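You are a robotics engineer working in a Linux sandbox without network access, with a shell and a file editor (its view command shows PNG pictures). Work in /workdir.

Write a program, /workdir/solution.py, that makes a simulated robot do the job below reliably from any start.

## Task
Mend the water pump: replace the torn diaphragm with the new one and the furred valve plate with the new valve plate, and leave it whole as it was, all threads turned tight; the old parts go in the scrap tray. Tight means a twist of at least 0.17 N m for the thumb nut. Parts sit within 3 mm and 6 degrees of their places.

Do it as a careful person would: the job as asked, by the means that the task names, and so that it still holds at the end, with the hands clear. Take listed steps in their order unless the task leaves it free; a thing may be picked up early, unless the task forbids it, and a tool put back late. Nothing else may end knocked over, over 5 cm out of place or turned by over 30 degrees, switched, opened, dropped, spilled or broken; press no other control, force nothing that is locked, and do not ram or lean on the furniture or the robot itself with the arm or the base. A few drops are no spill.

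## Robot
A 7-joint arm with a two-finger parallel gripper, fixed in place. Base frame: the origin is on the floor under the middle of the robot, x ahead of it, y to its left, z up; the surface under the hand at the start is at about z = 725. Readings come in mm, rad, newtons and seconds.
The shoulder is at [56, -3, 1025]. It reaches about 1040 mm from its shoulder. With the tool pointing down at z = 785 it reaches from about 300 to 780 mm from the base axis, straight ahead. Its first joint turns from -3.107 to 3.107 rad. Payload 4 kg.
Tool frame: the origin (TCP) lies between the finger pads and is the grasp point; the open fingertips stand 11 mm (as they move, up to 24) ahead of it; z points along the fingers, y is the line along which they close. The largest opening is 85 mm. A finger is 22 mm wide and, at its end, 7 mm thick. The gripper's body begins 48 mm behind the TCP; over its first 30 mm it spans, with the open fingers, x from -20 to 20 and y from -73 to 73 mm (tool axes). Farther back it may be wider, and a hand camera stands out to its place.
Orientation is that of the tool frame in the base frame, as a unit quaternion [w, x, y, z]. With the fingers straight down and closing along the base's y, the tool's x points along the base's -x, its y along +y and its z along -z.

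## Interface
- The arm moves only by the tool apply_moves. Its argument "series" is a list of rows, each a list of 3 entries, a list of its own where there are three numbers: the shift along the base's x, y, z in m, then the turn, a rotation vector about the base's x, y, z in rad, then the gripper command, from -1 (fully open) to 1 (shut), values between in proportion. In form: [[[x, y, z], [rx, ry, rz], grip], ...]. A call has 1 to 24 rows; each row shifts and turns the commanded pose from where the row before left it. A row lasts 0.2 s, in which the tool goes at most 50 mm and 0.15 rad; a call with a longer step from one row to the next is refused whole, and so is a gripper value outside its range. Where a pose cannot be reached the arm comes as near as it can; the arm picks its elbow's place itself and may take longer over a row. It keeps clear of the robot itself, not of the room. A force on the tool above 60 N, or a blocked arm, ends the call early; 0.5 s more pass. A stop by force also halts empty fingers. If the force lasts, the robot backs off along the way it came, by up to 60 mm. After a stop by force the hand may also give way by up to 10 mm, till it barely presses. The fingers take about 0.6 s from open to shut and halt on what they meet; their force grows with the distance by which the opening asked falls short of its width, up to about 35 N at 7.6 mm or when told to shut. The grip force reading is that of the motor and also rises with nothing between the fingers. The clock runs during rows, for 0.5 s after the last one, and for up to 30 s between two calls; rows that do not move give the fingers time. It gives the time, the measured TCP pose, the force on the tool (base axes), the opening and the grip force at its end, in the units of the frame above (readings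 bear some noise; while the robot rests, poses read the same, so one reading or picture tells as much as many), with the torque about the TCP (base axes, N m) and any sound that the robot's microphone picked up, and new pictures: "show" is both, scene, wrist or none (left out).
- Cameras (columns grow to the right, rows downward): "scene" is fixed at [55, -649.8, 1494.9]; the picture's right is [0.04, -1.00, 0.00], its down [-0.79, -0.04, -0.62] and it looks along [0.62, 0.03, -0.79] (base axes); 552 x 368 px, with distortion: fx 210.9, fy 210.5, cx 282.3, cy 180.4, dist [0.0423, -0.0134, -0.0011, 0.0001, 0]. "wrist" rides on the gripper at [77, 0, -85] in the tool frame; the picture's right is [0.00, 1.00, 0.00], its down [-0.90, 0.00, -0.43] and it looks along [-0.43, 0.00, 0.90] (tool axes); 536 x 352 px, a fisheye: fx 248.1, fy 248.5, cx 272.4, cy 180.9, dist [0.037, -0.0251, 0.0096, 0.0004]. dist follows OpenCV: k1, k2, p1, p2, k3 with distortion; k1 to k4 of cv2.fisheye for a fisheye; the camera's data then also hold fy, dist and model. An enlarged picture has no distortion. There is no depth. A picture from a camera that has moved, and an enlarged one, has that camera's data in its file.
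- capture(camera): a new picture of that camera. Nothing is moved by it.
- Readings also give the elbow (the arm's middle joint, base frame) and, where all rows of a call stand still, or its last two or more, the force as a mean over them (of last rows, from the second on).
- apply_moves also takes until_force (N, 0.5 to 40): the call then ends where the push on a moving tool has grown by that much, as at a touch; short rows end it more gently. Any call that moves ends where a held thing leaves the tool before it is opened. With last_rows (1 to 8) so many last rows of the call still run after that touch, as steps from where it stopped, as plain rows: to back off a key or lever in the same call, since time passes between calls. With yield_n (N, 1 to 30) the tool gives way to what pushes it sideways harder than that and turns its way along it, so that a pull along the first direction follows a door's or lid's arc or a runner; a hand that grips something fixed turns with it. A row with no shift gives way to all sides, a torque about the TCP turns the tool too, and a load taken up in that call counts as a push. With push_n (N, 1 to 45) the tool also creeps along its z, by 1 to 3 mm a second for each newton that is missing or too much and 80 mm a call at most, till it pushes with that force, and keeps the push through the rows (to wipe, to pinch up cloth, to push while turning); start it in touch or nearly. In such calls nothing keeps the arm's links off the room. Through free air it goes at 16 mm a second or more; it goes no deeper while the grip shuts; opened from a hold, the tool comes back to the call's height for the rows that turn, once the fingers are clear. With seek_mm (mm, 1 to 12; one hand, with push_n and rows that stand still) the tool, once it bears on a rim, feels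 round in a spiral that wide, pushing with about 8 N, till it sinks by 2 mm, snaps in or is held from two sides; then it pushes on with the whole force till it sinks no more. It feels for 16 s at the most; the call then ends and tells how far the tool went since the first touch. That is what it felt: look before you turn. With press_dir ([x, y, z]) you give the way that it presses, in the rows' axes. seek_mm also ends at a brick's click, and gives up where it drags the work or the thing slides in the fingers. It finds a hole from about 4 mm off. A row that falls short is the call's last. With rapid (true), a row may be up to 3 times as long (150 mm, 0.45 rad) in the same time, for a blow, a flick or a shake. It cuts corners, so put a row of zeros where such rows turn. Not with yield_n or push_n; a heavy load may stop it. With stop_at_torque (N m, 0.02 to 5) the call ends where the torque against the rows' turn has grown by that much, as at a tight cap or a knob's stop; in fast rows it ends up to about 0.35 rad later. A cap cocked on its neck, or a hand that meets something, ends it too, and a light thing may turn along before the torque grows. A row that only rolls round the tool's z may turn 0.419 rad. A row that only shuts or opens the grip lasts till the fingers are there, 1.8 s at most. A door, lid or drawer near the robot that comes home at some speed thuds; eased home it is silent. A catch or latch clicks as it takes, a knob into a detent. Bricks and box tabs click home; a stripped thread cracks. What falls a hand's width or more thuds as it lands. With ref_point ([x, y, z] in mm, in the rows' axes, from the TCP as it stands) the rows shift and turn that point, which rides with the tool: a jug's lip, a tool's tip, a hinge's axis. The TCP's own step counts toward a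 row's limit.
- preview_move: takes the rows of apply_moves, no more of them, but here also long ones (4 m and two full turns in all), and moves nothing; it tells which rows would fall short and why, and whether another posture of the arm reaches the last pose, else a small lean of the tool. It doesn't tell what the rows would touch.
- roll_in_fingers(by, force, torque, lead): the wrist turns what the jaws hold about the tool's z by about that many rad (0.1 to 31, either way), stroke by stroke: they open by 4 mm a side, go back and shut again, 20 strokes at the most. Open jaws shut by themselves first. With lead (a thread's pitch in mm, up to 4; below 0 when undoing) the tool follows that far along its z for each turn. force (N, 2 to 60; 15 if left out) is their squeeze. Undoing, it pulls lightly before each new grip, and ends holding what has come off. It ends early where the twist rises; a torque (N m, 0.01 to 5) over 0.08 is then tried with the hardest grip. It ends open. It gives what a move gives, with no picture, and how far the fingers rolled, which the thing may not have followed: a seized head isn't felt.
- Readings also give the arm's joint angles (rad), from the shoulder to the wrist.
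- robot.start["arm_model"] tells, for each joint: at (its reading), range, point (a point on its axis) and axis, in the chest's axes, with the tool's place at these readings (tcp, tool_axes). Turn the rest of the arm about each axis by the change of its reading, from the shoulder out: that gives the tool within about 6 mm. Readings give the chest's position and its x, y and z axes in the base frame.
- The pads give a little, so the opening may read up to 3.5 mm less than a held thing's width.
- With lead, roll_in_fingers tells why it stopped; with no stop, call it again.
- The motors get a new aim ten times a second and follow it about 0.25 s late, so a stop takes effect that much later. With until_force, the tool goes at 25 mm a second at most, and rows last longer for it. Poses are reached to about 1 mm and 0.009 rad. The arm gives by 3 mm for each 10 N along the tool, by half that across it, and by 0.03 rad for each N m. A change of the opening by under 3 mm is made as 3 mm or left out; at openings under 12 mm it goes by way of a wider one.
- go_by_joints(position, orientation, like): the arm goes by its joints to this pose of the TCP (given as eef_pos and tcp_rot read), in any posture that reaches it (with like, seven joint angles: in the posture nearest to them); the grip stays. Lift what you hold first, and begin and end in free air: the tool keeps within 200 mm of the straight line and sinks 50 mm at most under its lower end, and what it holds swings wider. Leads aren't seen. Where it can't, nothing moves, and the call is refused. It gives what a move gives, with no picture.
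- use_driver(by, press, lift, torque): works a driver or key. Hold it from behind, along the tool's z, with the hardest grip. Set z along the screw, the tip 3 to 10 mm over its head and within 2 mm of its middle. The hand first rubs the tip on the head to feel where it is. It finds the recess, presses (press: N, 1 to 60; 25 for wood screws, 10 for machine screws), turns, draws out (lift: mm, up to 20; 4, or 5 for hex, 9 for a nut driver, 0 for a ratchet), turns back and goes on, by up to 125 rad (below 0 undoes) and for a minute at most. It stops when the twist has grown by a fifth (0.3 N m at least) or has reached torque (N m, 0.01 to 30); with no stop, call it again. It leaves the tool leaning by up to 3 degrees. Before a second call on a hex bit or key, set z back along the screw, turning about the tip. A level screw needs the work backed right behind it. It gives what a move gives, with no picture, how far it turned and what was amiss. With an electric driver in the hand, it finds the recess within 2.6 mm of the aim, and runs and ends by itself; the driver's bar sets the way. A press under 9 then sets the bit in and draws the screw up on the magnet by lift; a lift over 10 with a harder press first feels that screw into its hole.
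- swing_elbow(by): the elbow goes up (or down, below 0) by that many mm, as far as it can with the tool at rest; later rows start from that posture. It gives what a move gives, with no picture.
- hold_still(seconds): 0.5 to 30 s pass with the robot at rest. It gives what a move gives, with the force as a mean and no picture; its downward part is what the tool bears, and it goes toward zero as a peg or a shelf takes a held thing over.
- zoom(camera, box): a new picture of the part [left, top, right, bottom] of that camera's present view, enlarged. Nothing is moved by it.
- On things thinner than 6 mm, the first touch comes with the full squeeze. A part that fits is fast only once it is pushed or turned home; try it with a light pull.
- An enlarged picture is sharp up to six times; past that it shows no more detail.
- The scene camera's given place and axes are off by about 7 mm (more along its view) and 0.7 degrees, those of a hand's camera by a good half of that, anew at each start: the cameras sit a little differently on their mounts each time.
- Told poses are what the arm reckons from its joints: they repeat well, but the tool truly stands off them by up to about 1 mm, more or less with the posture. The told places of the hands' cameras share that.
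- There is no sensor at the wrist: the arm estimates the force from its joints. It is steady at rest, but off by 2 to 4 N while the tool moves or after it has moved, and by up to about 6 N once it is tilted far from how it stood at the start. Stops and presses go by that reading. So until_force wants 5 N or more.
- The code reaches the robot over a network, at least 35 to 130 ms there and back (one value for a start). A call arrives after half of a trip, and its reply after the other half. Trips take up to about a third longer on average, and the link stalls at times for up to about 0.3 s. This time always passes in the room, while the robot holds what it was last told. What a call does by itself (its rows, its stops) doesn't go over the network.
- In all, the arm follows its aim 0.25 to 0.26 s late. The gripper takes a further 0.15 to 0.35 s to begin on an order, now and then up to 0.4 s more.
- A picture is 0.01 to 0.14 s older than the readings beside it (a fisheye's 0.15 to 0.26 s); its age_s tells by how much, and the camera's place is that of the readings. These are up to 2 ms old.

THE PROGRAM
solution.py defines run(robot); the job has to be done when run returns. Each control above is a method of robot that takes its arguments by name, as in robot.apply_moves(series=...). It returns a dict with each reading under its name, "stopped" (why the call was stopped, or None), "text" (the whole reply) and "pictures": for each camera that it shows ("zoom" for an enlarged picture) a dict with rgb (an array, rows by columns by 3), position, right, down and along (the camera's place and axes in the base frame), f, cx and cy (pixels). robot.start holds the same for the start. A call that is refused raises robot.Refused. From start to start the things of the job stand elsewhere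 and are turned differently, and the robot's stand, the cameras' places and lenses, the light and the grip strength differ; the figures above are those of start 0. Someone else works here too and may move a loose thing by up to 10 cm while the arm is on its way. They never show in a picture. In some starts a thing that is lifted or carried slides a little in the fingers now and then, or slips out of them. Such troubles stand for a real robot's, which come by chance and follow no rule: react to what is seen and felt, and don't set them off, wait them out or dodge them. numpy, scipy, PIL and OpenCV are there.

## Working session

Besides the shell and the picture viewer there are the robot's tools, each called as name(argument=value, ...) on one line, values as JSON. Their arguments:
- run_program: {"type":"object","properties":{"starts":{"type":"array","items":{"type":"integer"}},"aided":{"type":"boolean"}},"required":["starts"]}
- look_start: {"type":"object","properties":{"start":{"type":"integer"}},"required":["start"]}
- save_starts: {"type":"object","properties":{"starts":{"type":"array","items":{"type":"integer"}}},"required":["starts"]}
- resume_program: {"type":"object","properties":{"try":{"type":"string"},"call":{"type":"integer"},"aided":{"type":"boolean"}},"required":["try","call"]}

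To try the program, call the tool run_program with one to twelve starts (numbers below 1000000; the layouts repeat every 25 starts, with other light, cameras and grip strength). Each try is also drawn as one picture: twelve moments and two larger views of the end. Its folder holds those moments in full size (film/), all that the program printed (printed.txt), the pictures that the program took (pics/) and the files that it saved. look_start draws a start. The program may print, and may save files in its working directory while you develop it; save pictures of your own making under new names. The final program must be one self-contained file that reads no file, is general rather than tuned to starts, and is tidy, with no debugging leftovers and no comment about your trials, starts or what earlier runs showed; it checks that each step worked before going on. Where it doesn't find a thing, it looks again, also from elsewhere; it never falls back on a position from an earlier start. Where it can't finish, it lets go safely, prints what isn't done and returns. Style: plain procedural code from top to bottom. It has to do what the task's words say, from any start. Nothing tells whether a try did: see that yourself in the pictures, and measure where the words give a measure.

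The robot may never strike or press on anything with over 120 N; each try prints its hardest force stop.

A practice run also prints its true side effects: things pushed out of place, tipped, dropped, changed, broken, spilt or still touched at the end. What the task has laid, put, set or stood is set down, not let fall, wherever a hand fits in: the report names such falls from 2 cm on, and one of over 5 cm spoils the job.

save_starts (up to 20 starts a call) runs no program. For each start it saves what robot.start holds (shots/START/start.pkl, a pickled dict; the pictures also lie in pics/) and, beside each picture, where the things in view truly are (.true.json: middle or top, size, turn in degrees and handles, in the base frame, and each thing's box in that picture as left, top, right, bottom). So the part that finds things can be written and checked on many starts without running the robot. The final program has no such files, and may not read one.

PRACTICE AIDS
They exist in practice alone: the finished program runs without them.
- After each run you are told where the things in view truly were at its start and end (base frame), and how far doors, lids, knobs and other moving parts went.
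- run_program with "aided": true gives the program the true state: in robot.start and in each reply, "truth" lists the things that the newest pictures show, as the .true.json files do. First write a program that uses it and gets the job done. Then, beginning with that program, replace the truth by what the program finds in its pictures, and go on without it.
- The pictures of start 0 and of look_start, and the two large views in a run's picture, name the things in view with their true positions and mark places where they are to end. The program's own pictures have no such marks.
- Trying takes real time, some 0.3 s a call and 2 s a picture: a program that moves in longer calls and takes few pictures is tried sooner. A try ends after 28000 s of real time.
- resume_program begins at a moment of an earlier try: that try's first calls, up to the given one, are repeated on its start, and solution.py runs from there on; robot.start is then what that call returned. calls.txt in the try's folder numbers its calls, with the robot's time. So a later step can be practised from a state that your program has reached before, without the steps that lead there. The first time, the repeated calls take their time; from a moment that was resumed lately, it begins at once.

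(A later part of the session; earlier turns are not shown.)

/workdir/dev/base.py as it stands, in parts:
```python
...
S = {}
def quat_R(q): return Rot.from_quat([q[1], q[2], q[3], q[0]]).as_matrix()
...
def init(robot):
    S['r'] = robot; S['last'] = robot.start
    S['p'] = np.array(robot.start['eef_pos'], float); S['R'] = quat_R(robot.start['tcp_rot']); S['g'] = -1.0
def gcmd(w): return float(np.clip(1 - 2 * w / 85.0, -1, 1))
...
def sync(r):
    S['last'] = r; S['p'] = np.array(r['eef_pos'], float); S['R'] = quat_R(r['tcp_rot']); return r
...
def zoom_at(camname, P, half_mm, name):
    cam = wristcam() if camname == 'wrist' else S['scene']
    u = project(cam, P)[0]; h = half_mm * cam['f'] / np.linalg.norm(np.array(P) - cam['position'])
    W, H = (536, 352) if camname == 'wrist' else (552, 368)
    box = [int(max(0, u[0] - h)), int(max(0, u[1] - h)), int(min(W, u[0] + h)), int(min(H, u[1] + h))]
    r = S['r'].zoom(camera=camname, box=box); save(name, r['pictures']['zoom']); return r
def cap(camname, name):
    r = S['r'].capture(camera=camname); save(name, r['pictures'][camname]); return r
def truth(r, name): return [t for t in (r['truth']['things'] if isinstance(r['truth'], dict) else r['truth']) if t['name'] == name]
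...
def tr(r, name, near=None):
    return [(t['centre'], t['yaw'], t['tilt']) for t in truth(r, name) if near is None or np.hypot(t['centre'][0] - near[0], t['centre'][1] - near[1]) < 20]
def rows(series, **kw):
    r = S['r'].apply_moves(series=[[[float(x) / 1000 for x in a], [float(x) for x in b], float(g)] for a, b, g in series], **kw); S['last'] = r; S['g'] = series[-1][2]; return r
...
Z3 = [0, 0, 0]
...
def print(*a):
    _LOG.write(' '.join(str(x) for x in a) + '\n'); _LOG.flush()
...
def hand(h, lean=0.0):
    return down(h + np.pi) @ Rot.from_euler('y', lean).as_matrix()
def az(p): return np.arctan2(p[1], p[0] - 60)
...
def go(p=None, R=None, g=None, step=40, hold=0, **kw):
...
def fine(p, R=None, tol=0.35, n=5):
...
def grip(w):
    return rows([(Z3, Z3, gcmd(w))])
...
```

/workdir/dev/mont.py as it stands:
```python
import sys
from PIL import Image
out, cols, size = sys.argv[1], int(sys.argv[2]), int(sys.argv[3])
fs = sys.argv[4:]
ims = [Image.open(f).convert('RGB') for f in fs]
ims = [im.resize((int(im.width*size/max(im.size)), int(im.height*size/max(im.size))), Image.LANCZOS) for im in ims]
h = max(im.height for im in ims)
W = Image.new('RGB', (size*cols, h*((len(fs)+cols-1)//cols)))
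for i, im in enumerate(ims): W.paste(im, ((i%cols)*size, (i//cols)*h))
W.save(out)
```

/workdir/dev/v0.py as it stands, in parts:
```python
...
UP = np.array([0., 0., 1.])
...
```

View /workdir/pics/m1.png

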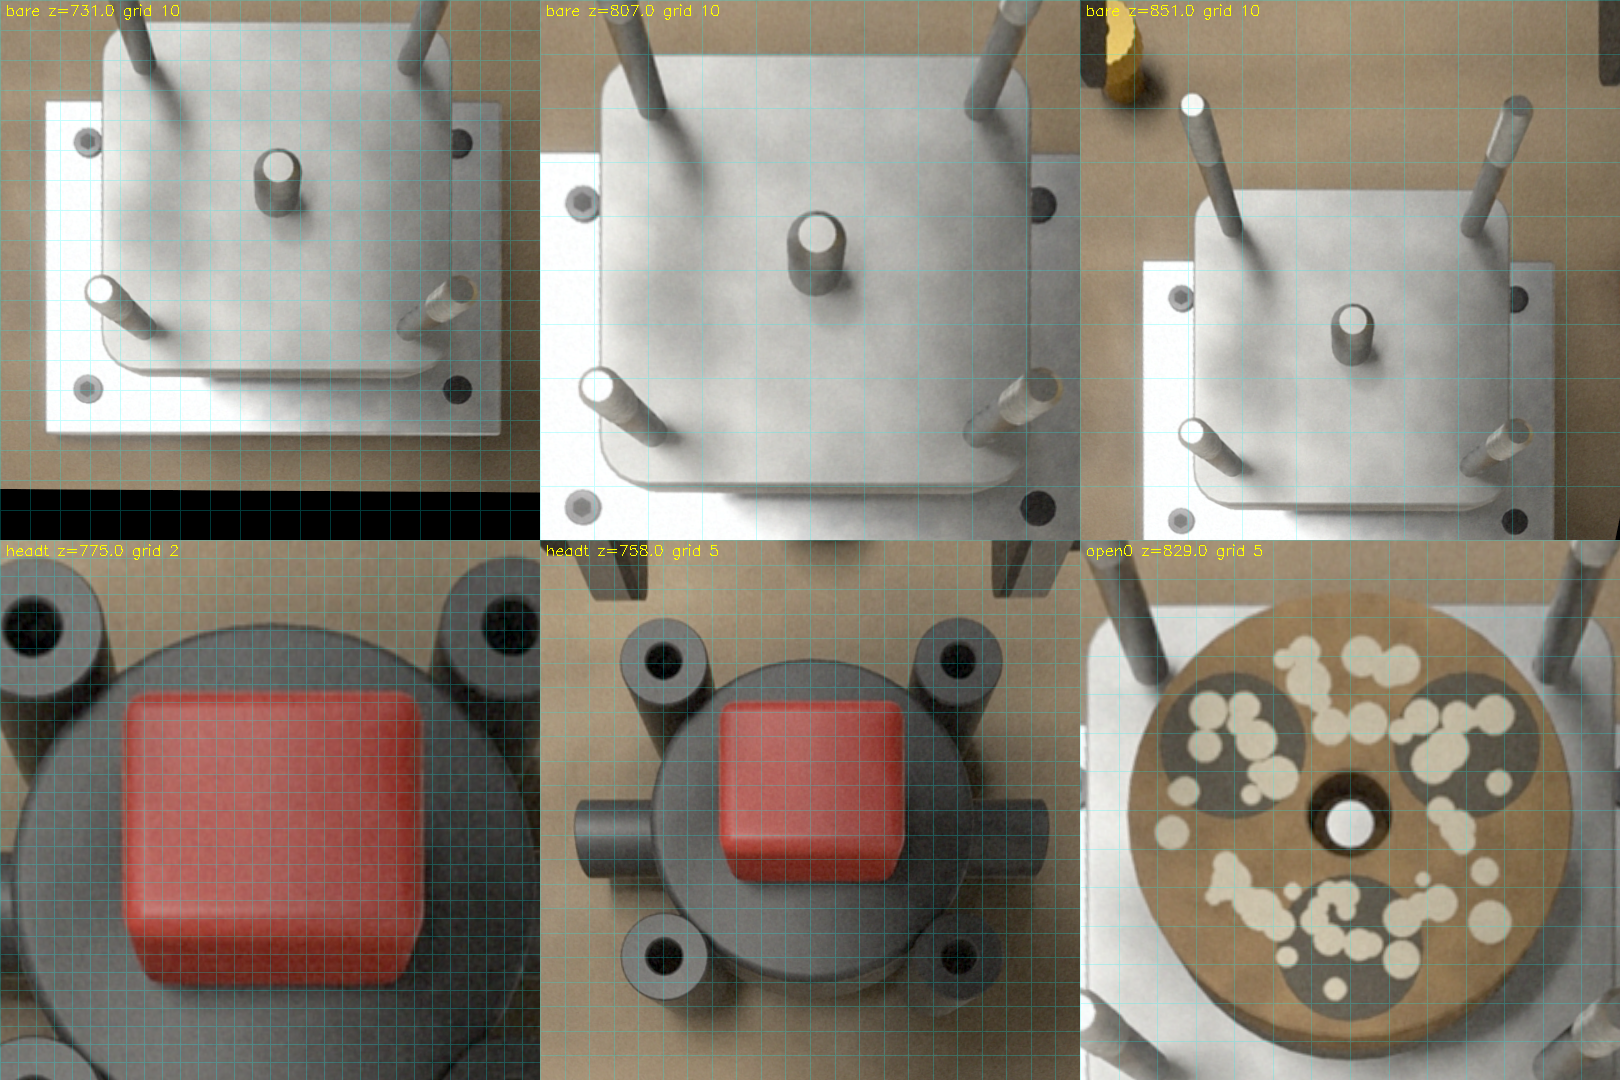

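```bash
cd /workdir
cat > dev/e7.py <<'EOF'
def run(robot):
    init(robot); S['scene'] = robot.start['pictures']['scene']; t0 = time.time()
    U = np.array([1, -1, 0]) / 2**.5; V = np.array([1, 1, 0]) / 2**.5; UP = np.array([0, 0, 1.])
    P = np.array(truth(robot.start, 'pump head')[0]['centre']); P = U * round(P @ U / 5) * 5 + V * round(P @ V / 5) * 5
    N = P - 30 * U - 30 * V
    def b(r): return (r['ft_torque'][2], [x[1] for x in tr(r, 'thumb nut', N)], [x[1] for x in tr(r, 'pump head')], round(np.degrees(np.arctan2(*quat_R(r['tcp_rot'])[1::-1, 0]))), r['stopped'], [(k, v) for k, v in r.items() if 'sound' in k or 'heard' in k or 'rolled' in k])
    r = go(N + UP * 905, hand(az(N)), g=gcmd(36)); print(list(r)); r = zoom_at('wrist', N + UP * 860, 60, 'a'); print(list(r))
    zoom_at('scene', N + UP * 960, 120, 'grip')
    r = robot.preview_move(series=[[[0.5, -0.5, 0], [0, 0, 0], 0]]); print({k: v for k, v in r.items() if k != 'truth'})
    r = robot.preview_move(series=[[[0.0, -0.01, 0], [0, 0, 0], 0]]); print({k: v for k, v in r.items() if k != 'truth'})
    fine(N + UP * 882.3); cap('wrist', 'w'); r = grip(0); print(b(r), r['grasp_force'])
    for tq in [0.2, 0.3, 0.4, 0.5]:
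        r = rows([(Z3, Z3, 1)] + [(Z3, [0, 0, 0.2], 1)] * 5); print('loose', b(r))
        r = sync(robot.roll_in_fingers(by=4, force=20, lead=1.0, torque=tq)); print(tq, b(r), r['clock'])
        S['g'] = gcmd(36); go(N + UP * 882.3, hand(az(N)))
    r = rows([(Z3, Z3, 1)] + [(Z3, [0, 0, 0.15], 1)] * 4); print('loose', b(r))
    out = []
    for i in range(30):
        r = rows([(Z3, [0, 0, -0.035], 1)]); x = b(r); out.append(x[:4] + tuple(y for y in x[4:] if y))
    print(str(out).replace(' ', '').replace('.0]', ']'))
    grip(40)
EOF
cat dev/base.py dev/e7.py > solution.py; python3 -m py_compile solution.py
```

```text
(no output)
```

run_program(starts=[2,1], aided=true)

```text
start 2: the program ran to its end; ended at 115 s after 54 calls; force stops 0; side effects: none; picture: runs/009_start2/film.png
truly, at the start (base frame, mm): new diaphragm middle [216.0, -585.0, 730.0], turned 72.0 degrees; new valve plate middle [177.0, -472.0, 731.0], turned -108.0 degrees; pump head middle [329.0, -499.0, 832.0], turned -135.0 degrees; thumb nut middle [329.0, -456.0, 852.0], turned -135.0 degrees; thumb nut middle [371.0, -499.0, 852.0], turned -135.0 degrees; thumb nut middle [286.0, -499.0, 852.0], turned -135.0 degrees; thumb nut middle [329.0, -541.0, 852.0], turned -135.0 degrees; scrap top [117.0, -711.0, 729.0], turned -135.0 degrees; scrap tray middle [117.0, -711.0, 739.0], turned -135.0 degrees; pump motor middle [329.0, -499.0, 788.0], turned -135.0 degrees
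truly, at the end (base frame, mm): new diaphragm middle [216.0, -585.0, 730.0], turned 72.0 degrees; new valve plate middle [177.0, -472.0, 731.0], turned -108.0 degrees; pump head middle [329.0, -498.0, 832.0], turned -135.0 degrees; thumb nut middle [329.0, -456.0, 852.0], turned -135.0 degrees; thumb nut middle [371.0, -498.0, 852.0], turned -135.0 degrees; thumb nut middle [286.0, -498.0, 852.0], turned -149.0 degrees; thumb nut middle [329.0, -541.0, 852.0], turned -135.0 degrees; scrap top [117.0, -711.0, 729.0], turned -135.0 degrees; pump motor middle [329.0, -498.0, 788.0], turned -135.0 degrees; leaflet middle [381.0, -761.0, 858.0], turned -137.0 degrees; scrap tray middle [117.0, -711.0, 739.0], turned -135.0 degrees

start 1: the program ran to its end; ended at 117 s after 52 calls; force stops 0; side effects: none; picture: runs/009_start1/film.png
truly, at the start (base frame, mm): new diaphragm middle [252.0, -616.0, 730.0], turned -115.0 degrees; new valve plate middle [193.0, -519.0, 731.0], turned -74.0 degrees; pump head middle [364.0, -534.0, 832.0], turned -135.0 degrees; thumb nut middle [364.0, -491.0, 852.0], turned -135.0 degrees; thumb nut middle [407.0, -534.0, 852.0], turned -135.0 degrees; thumb nut middle [322.0, -534.0, 852.0], turned -135.0 degrees; thumb nut middle [364.0, -576.0, 852.0], turned -135.0 degrees; scrap top [152.0, -746.0, 729.0], turned -135.0 degrees; pump motor middle [364.0, -534.0, 788.0], turned -135.0 degrees; scrap tray middle [152.0, -746.0, 739.0], turned -135.0 degrees
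truly, at the end (base frame, mm): new diaphragm middle [252.0, -616.0, 730.0], turned -115.0 degrees; new valve plate middle [193.0, -519.0, 731.0], turned -74.0 degrees; pump head middle [364.0, -534.0, 832.0], turned -135.0 degrees; thumb nut middle [364.0, -491.0, 852.0], turned -135.0 degrees; thumb nut middle [406.0, -534.0, 852.0], turned -135.0 degrees; thumb nut middle [322.0, -534.0, 852.0], turned -147.0 degrees; thumb nut middle [364.0, -576.0, 852.0], turned -135.0 degrees; scrap top [152.0, -746.0, 729.0], turned -135.0 degrees; pump motor middle [364.0, -534.0, 788.0], turned -135.0 degrees; leaflet middle [512.0, -759.0, 858.0], turned -124.0 degrees; scrap tray middle [152.0, -746.0, 739.0], turned -135.0 degrees
```

```bash
cd /workdir; cat runs/009_start2/log.txt | sed 's/the twist at the wrist rose to the torque asked for/TIGHT/'; tail -n +5 runs/009_start1/log.txt | sed 's/the twist at the wrist rose to the torque asked for/TIGHT/' | grep -v loose; python3 dev/mont.py pics/m1.png 3 552 runs/009_start2/grip.png runs/009_start1/grip.png runs/009_start1/film/05*
```

```text
['stopped', 'text', 'clock', 'eef_pos', 'tcp_rot', 'ft_force', 'ft_torque', 'grip_width', 'grasp_force', 'joint angles', 'elbow', "joints allow a turn about the tool's z of", 'chest position', 'chest axes', 'truth', 'pictures']
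['stopped', 'text', '2.38 times; it has an f, cx and cy of its own', 'truth', 'pictures']
{'stopped': None, 'text': 'would fall short: row 1 (row 1: joint 4 at its end (1 is at the shoulder); short by 533.0 mm and 0.0 rad; no clear posture reaches the last pose from here)', 'would fall short': 'row 1 (row 1: joint 4 at its end (1 is at the shoulder); short by 533.0 mm and 0.0 rad; no clear posture reaches the last pose from here)', 'pictures': {}}
{'stopped': None, 'text': 'every row is in reach', 'every row is in reach': '', 'pictures': {}}
   fine 2 [-0.   0.3 -0.7]
(0.12, [-135.0], [-135.0], -66, None, []) 43.6
loose (-0.1, [-81.0], [-135.0], -8, None, [])
0.2 (-0.08, [-133.0], [-135.0], -22, 'TIGHT', [('fingers rolled', 0.716)]) 22.6
loose (0.11, [-81.0], [-135.0], -8, None, [])
0.3 (-0.01, [-141.0], [-135.0], -37, 'TIGHT', [('fingers rolled', 0.733)]) 41.1
loose (0.02, [-83.0], [-135.0], -8, None, [])
0.4 (0.05, [-149.0], [-135.0], 123, None, [('fingers rolled', 3.997)]) 54.9
loose (0.07, [-115.0], [-135.0], -8, None, [])
0.5 (-0.01, [-149.0], [-135.0], 156, None, [('fingers rolled', 3.997)]) 84.6
loose (-0.29, [-140.0], [-135.0], -32, None, [])
[(0.15,[-140],[-135],-33),(0.0,[-140],[-135],-35),(0.23,[-140],[-135],-37),(0.18,[-141],[-135],-39),(0.4,[-143],[-135],-41),(0.43,[-144],[-135],-43),(0.5,[-146],[-135],-45),(0.43,[-147],[-135],-47),(0.29,[-147],[-135],-49),(0.3,[-147],[-135],-51),(0.34,[-148],[-135],-53),(0.34,[-148],[-135],-55),(0.24,[-148],[-135],-57),(0.2,[-148],[-135],-59),(0.15,[-148],[-135],-61),(0.16,[-148],[-135],-64),(0.13,[-148],[-135],-65),(0.04,[-148],[-135],-68),(0.25,[-148],[-135],-70),(0.14,[-148],[-135],-71),(0.38,[-148],[-135],-73),(0.4,[-148],[-135],-75),(0.35,[-148],[-135],-77),(0.4,[-149],[-135],-79),(0.26,[-149],[-135],-81),(0.36,[-149],[-135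],-83),(0.35,[-149],[-135],-85),(0.36,[-149],[-135],-87),(0.24,[-149],[-135],-90),(0.17,[-149],[-135],-91)]
   fine 0 [ 0.1 -0.1 -0.6]
(-0.08, [-135.0], [-135.0], -64, None, []) 35.1
0.2 (-0.08, [-131.0], [-135.0], -19, 'TIGHT', [('fingers rolled', 0.716)]) 21.5
0.3 (-0.11, [-147.0], [-135.0], 114, None, [('fingers rolled', 3.997)]) 47.6
0.4 (-0.02, [-145.0], [-135.0], -43, 'TIGHT', [('fingers rolled', 0.367)]) 67.5
0.5 (-0.05, [-147.0], [-135.0], 124, None, [('fingers rolled', 3.997)]) 84.6
[(0.28,[-137],[-135],-31),(0.25,[-137],[-135],-33),(0.36,[-138],[-135],-35),(0.22,[-140],[-135],-37),(0.13,[-142],[-135],-39),(0.24,[-142],[-135],-40),(0.37,[-144],[-135],-43),(0.27,[-145],[-135],-45),(0.38,[-145],[-135],-47),(0.28,[-145],[-135],-49),(0.27,[-145],[-135],-51),(0.2,[-146],[-135],-53),(0.26,[-146],[-135],-55),(0.16,[-146],[-135],-57),(0.1,[-146],[-135],-59),(0.09,[-146],[-135],-61),(0.1,[-146],[-135],-63),(-0.01,[-146],[-135],-66),(-0.01,[-146],[-135],-67),(0.14,[-146],[-135],-69),(0.22,[-146],[-135],-71),(0.38,[-146],[-135],-73),(0.43,[-146],[-135],-75),(0.37,[-147],[-135],-77),(0.28,[-147],[-135],-79),(0.23,[-147],[-135],-81),(0.25,[-147],[-135],-83),(0.14,[-147],[-135],-85),(0.29,[-147],[-135],-87),(0.19,[-147],[-135],-89)]
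```

View /workdir/pics/m1.png

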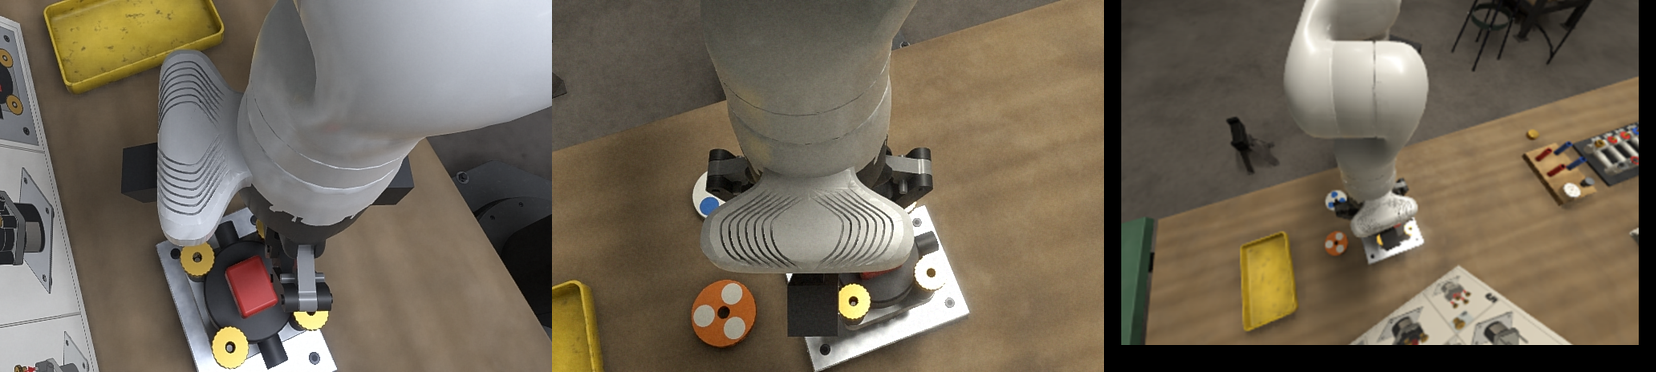

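```bash
cd /workdir && ls && ls dev runs shots && cat dev/base.py
```

```text
__pycache__
dev
pics
runs
shots
solution.py
src
start0
dev:
base.py
cl.sh
e1.py
e2.py
e3.py
e4.py
e5.py
e6.py
e7.py
fix.pkl
mont.py
v0.py
v1.py

runs:
002_start1
003_start0
004_start0
005_start0
005_start2
006_start0
006_start2
007_start0
007_start2
007_start3
007_start4
007_start5
008_start2
008_start25
008_start26
008_start28
008_start29
008_start31
008_start32
008_start33
008_start34
008_start35
008_start36
008_start5
009_start1
009_start2

shots:
0
1
10
11
2
3
4
5
6
7
8
9
import numpy as np, cv2, pickle
from scipy.spatial.transform import Rotation as Rot
from PIL import Image
S = {}
def quat_R(q): return Rot.from_quat([q[1], q[2], q[3], q[0]]).as_matrix()
def R_quat(R):
    q = Rot.from_matrix(R).as_quat(); return [float(q[3]), float(q[0]), float(q[1]), float(q[2])]
def down(yaw):
    return Rot.from_euler('z', yaw).as_matrix() @ np.diag([-1., 1., -1.])
def init(robot):
    S['r'] = robot; S['last'] = robot.start
    S['p'] = np.array(robot.start['eef_pos'], float); S['R'] = quat_R(robot.start['tcp_rot']); S['g'] = -1.0
def gcmd(w): return float(np.clip(1 - 2 * w / 85.0, -1, 1))
def brief(r):
    return f"t={r['clock']} p={r['eef_pos']} q={r['tcp_rot']} F={r['ft_force']} T={r['ft_torque']} w={r['grip_width']} gf={r['grasp_force']} j7={r['joint angles'][6]} stop={r['stopped']}"
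def move(p=None, R=None, g=None, step=40, rstep=0.14, hold=0, **kw):
    p = S['p'] if p is None else np.array(p, float); R = S['R'] if R is None else R
    if g is not None: S['g'] = g
    d = p - S['p']; rv = Rot.from_matrix(R @ S['R'].T).as_rotvec()
    n = max(1, int(np.ceil(np.linalg.norm(d) / step)), int(np.ceil(np.linalg.norm(rv) / rstep)))
    rows = [[(d / n / 1000).tolist(), (rv / n).tolist(), S['g']]] * n + [[[0, 0, 0], [0, 0, 0], S['g']]] * hold
    for i in range(0, len(rows), 24):
        r = S['r'].apply_moves(series=rows[i:i + 24], **kw)
        if r['stopped']: break
    S['last'] = r
    if r['stopped'] or 'push_n' in kw or 'yield_n' in kw:
        S['p'] = np.array(r['eef_pos'], float); S['R'] = quat_R(r['tcp_rot'])
    else:
        S['p'] = p; S['R'] = R
    return r
def sync(r):
    S['last'] = r; S['p'] = np.array(r['eef_pos'], float); S['R'] = quat_R(r['tcp_rot']); return r
def project(cam, P):
    P = np.atleast_2d(np.array(P, float)) - cam['position']
    X = np.stack([P @ cam['right'], P @ cam['down'], P @ cam['along']], -1)
    m = cam.get('model'); fy = cam.get('fy', cam['f'])
    if m == 'fisheye':
        r = np.hypot(X[..., 0], X[..., 1]) + 1e-9; th = np.arctan2(r, X[..., 2]); k = cam['dist']
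        td = th * (1 + k[0] * th**2 + k[1] * th**4 + k[2] * th**6 + k[3] * th**8)
        x = X[..., 0] / r * td; y = X[..., 1] / r * td
    else:
        x = X[..., 0] / X[..., 2]; y = X[..., 1] / X[..., 2]
        if m == 'radial':
            k = cam['dist']; r2 = x * x + y * y; s = 1 + k[0] * r2 + k[1] * r2**2 + k[4] * r2**3
            x, y = x * s + 2 * k[2] * x * y + k[3] * (r2 + 2 * x * x), y * s + k[2] * (r2 + 2 * y * y) + 2 * k[3] * x * y
    return np.stack([cam['cx'] + cam['f'] * x, cam['cy'] + fy * y], -1)
def wristcam():
    c = dict(S['w0']); R = quat_R(S['last']['tcp_rot']); p = np.array(S['last']['eef_pos'])
    c['position'] = p + R @ np.array([77., 0, -85]); c['right'] = R @ np.array([0, 1., 0]); c['down'] = R @ np.array([-.9029, 0, -.4297]); c['along'] = R @ np.array([-.4297, 0, .9029])
    return c
S['w0'] = dict(f=248.1, fy=248.5, cx=272.4, cy=180.9, dist=[0.037, -0.0251, 0.0096, 0.0004], model='fisheye')
def save(name, pic):
    Image.fromarray(pic['rgb']).save(name + '.png'); d = dict(pic); d['eef'] = S['last']['eef_pos']; d['q'] = S['last']['tcp_rot']; pickle.dump(d, open(name + '.pkl', 'wb'))
def zoom_at(camname, P, half_mm, name):
    cam = wristcam() if camname == 'wrist' else S['scene']
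    u = project(cam, P)[0]; h = half_mm * cam['f'] / np.linalg.norm(np.array(P) - cam['position'])
    W, H = (536, 352) if camname == 'wrist' else (552, 368)
    box = [int(max(0, u[0] - h)), int(max(0, u[1] - h)), int(min(W, u[0] + h)), int(min(H, u[1] + h))]
    r = S['r'].zoom(camera=camname, box=box); save(name, r['pictures']['zoom']); return r
def cap(camname, name):
    r = S['r'].capture(camera=camname); save(name, r['pictures'][camname]); return r
def truth(r, name): return [t for t in (r['truth']['things'] if isinstance(r['truth'], dict) else r['truth']) if t['name'] == name]
import time
def show(r):
    print('\n'.join(l for l in r['text'].split('\n') if not l.startswith(('chest', 'elbow'))).replace('\n', ' | '))
def tr(r, name, near=None):
    return [(t['centre'], t['yaw'], t['tilt']) for t in truth(r, name) if near is None or np.hypot(t['centre'][0] - near[0], t['centre'][1] - near[1]) < 20]
def rows(series, **kw):
    r = S['r'].apply_moves(series=[[[float(x) / 1000 for x in a], [float(x) for x in b], float(g)] for a, b, g in series], **kw); S['last'] = r; S['g'] = series[-1][2]; return r
def goto(p, R=None, n=2, **kw):
    R = S['R'] if R is None else R
    for i in range(n):
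        sync(S['last'])
        if i and np.linalg.norm(S['p'] - p) < 0.3: break
        r = move(p, R, **kw); print('   goto', np.round(np.array(r['eef_pos']) - p, 1), np.round(Rot.from_matrix(quat_R(r['tcp_rot']) @ R.T).as_rotvec(), 4), r['clock'], r['stopped'])
    S['R'] = R; S['p'] = np.array(p, float)
    return r
Z3 = [0, 0, 0]
_LOG = open('log.txt', 'w')
def print(*a):
    _LOG.write(' '.join(str(x) for x in a) + '\n'); _LOG.flush()
def Rz(a): return Rot.from_euler('z', a).as_matrix()
def hand(h, lean=0.0):
    return down(h + np.pi) @ Rot.from_euler('y', lean).as_matrix()
def az(p): return np.arctan2(p[1], p[0] - 60)
def wrap(a): return (a + np.pi) % (2 * np.pi) - np.pi
def go(p=None, R=None, g=None, step=40, hold=0, **kw):
    p0, R0 = S['p'], S['R']
    p = p0 if p is None else np.array(p, float); R = R0 if R is None else R
    if g is not None: S['g'] = g
    ax = np.cross(R0[:, 2], R[:, 2]); s = np.linalg.norm(ax)
    sw = ax / s * np.arctan2(s, R0[:, 2] @ R[:, 2]) if s > 1e-9 else np.zeros(3)
    M = (Rot.from_rotvec(sw).as_matrix() @ R0).T @ R; roll = np.arctan2(M[1, 0], M[0, 0])
    j = S['last']['joint angles'][6] - roll - (az(p) - az(p0))
    roll += j - wrap(j)
    n = max(1, int(np.ceil(np.linalg.norm(p - p0) / step)), int(np.ceil(np.hypot(roll, np.linalg.norm(sw)) / 0.145)))
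    Rs = [Rot.from_rotvec(sw * i / n).as_matrix() @ R0 @ Rz(roll * i / n) for i in range(n + 1)]
    ser = [((p - p0) / n, Rot.from_matrix(Rs[i + 1] @ Rs[i].T).as_rotvec(), S['g']) for i in range(n)] + [(Z3, Z3, S['g'])] * hold
    for i in range(0, len(ser), 24):
        r = rows(ser[i:i + 24], **kw)
        if r['stopped']: break
    m = np.array(r['eef_pos'])
    if r['stopped'] and "row's line" in r['stopped']:
        d = (p - p0) / max(1e-9, np.linalg.norm(p - p0)); S['p'] = p0 + d * ((m - p0) @ d); S['R'] = R
    elif r['stopped'] or 'push_n' in kw or np.linalg.norm(m - p) > 4: sync(r); print('   !', r['stopped'], m - p)
    else: S['p'] = p; S['R'] = R
    return r
def fine(p, R=None, tol=0.35, n=5):
    r = go(p, R); p = np.array(p, float)
    for i in range(n):
        e = p - r['eef_pos']
        if np.hypot(e[0], e[1]) < tol and abs(e[2]) < 0.8: break
        r = go(S['p'] + 0.7 * e)
    print('   fine', i, np.round(p - r['eef_pos'], 1))
    S['p'] = p
    return r
def grip(w):
    return rows([(Z3, Z3, gcmd(w))])
def dz(d, **kw): return go(S['p'] + [0, 0, d], **kw)
def toz(z, **kw): return go([S['p'][0], S['p'][1], z], **kw)
def alltruth(r): return [(t['name'], t.get('centre'), t.get('yaw'), t.get('tilt'), t.get('foot_top_z')) for t in r['truth']]
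def snap(P, half, name, cam='wrist'):
    r = zoom_at(cam, P, half, name); pickle.dump(r['truth'], open(name + '.tru', 'wb')); return r
def inhand(name, zt, half):
    return snap(np.array(S['last']['eef_pos']) + S['R'][:, 2] * zt, half, name)
def lean_for(p):
    for l in np.radians(np.arange(0, 50, 1.0)):
        if np.hypot(np.hypot(p[0] - 60, p[1]) - 309.5 * np.sin(l), p[2] + 309.5 * np.cos(l) - 1024.7) < 718: return l
```

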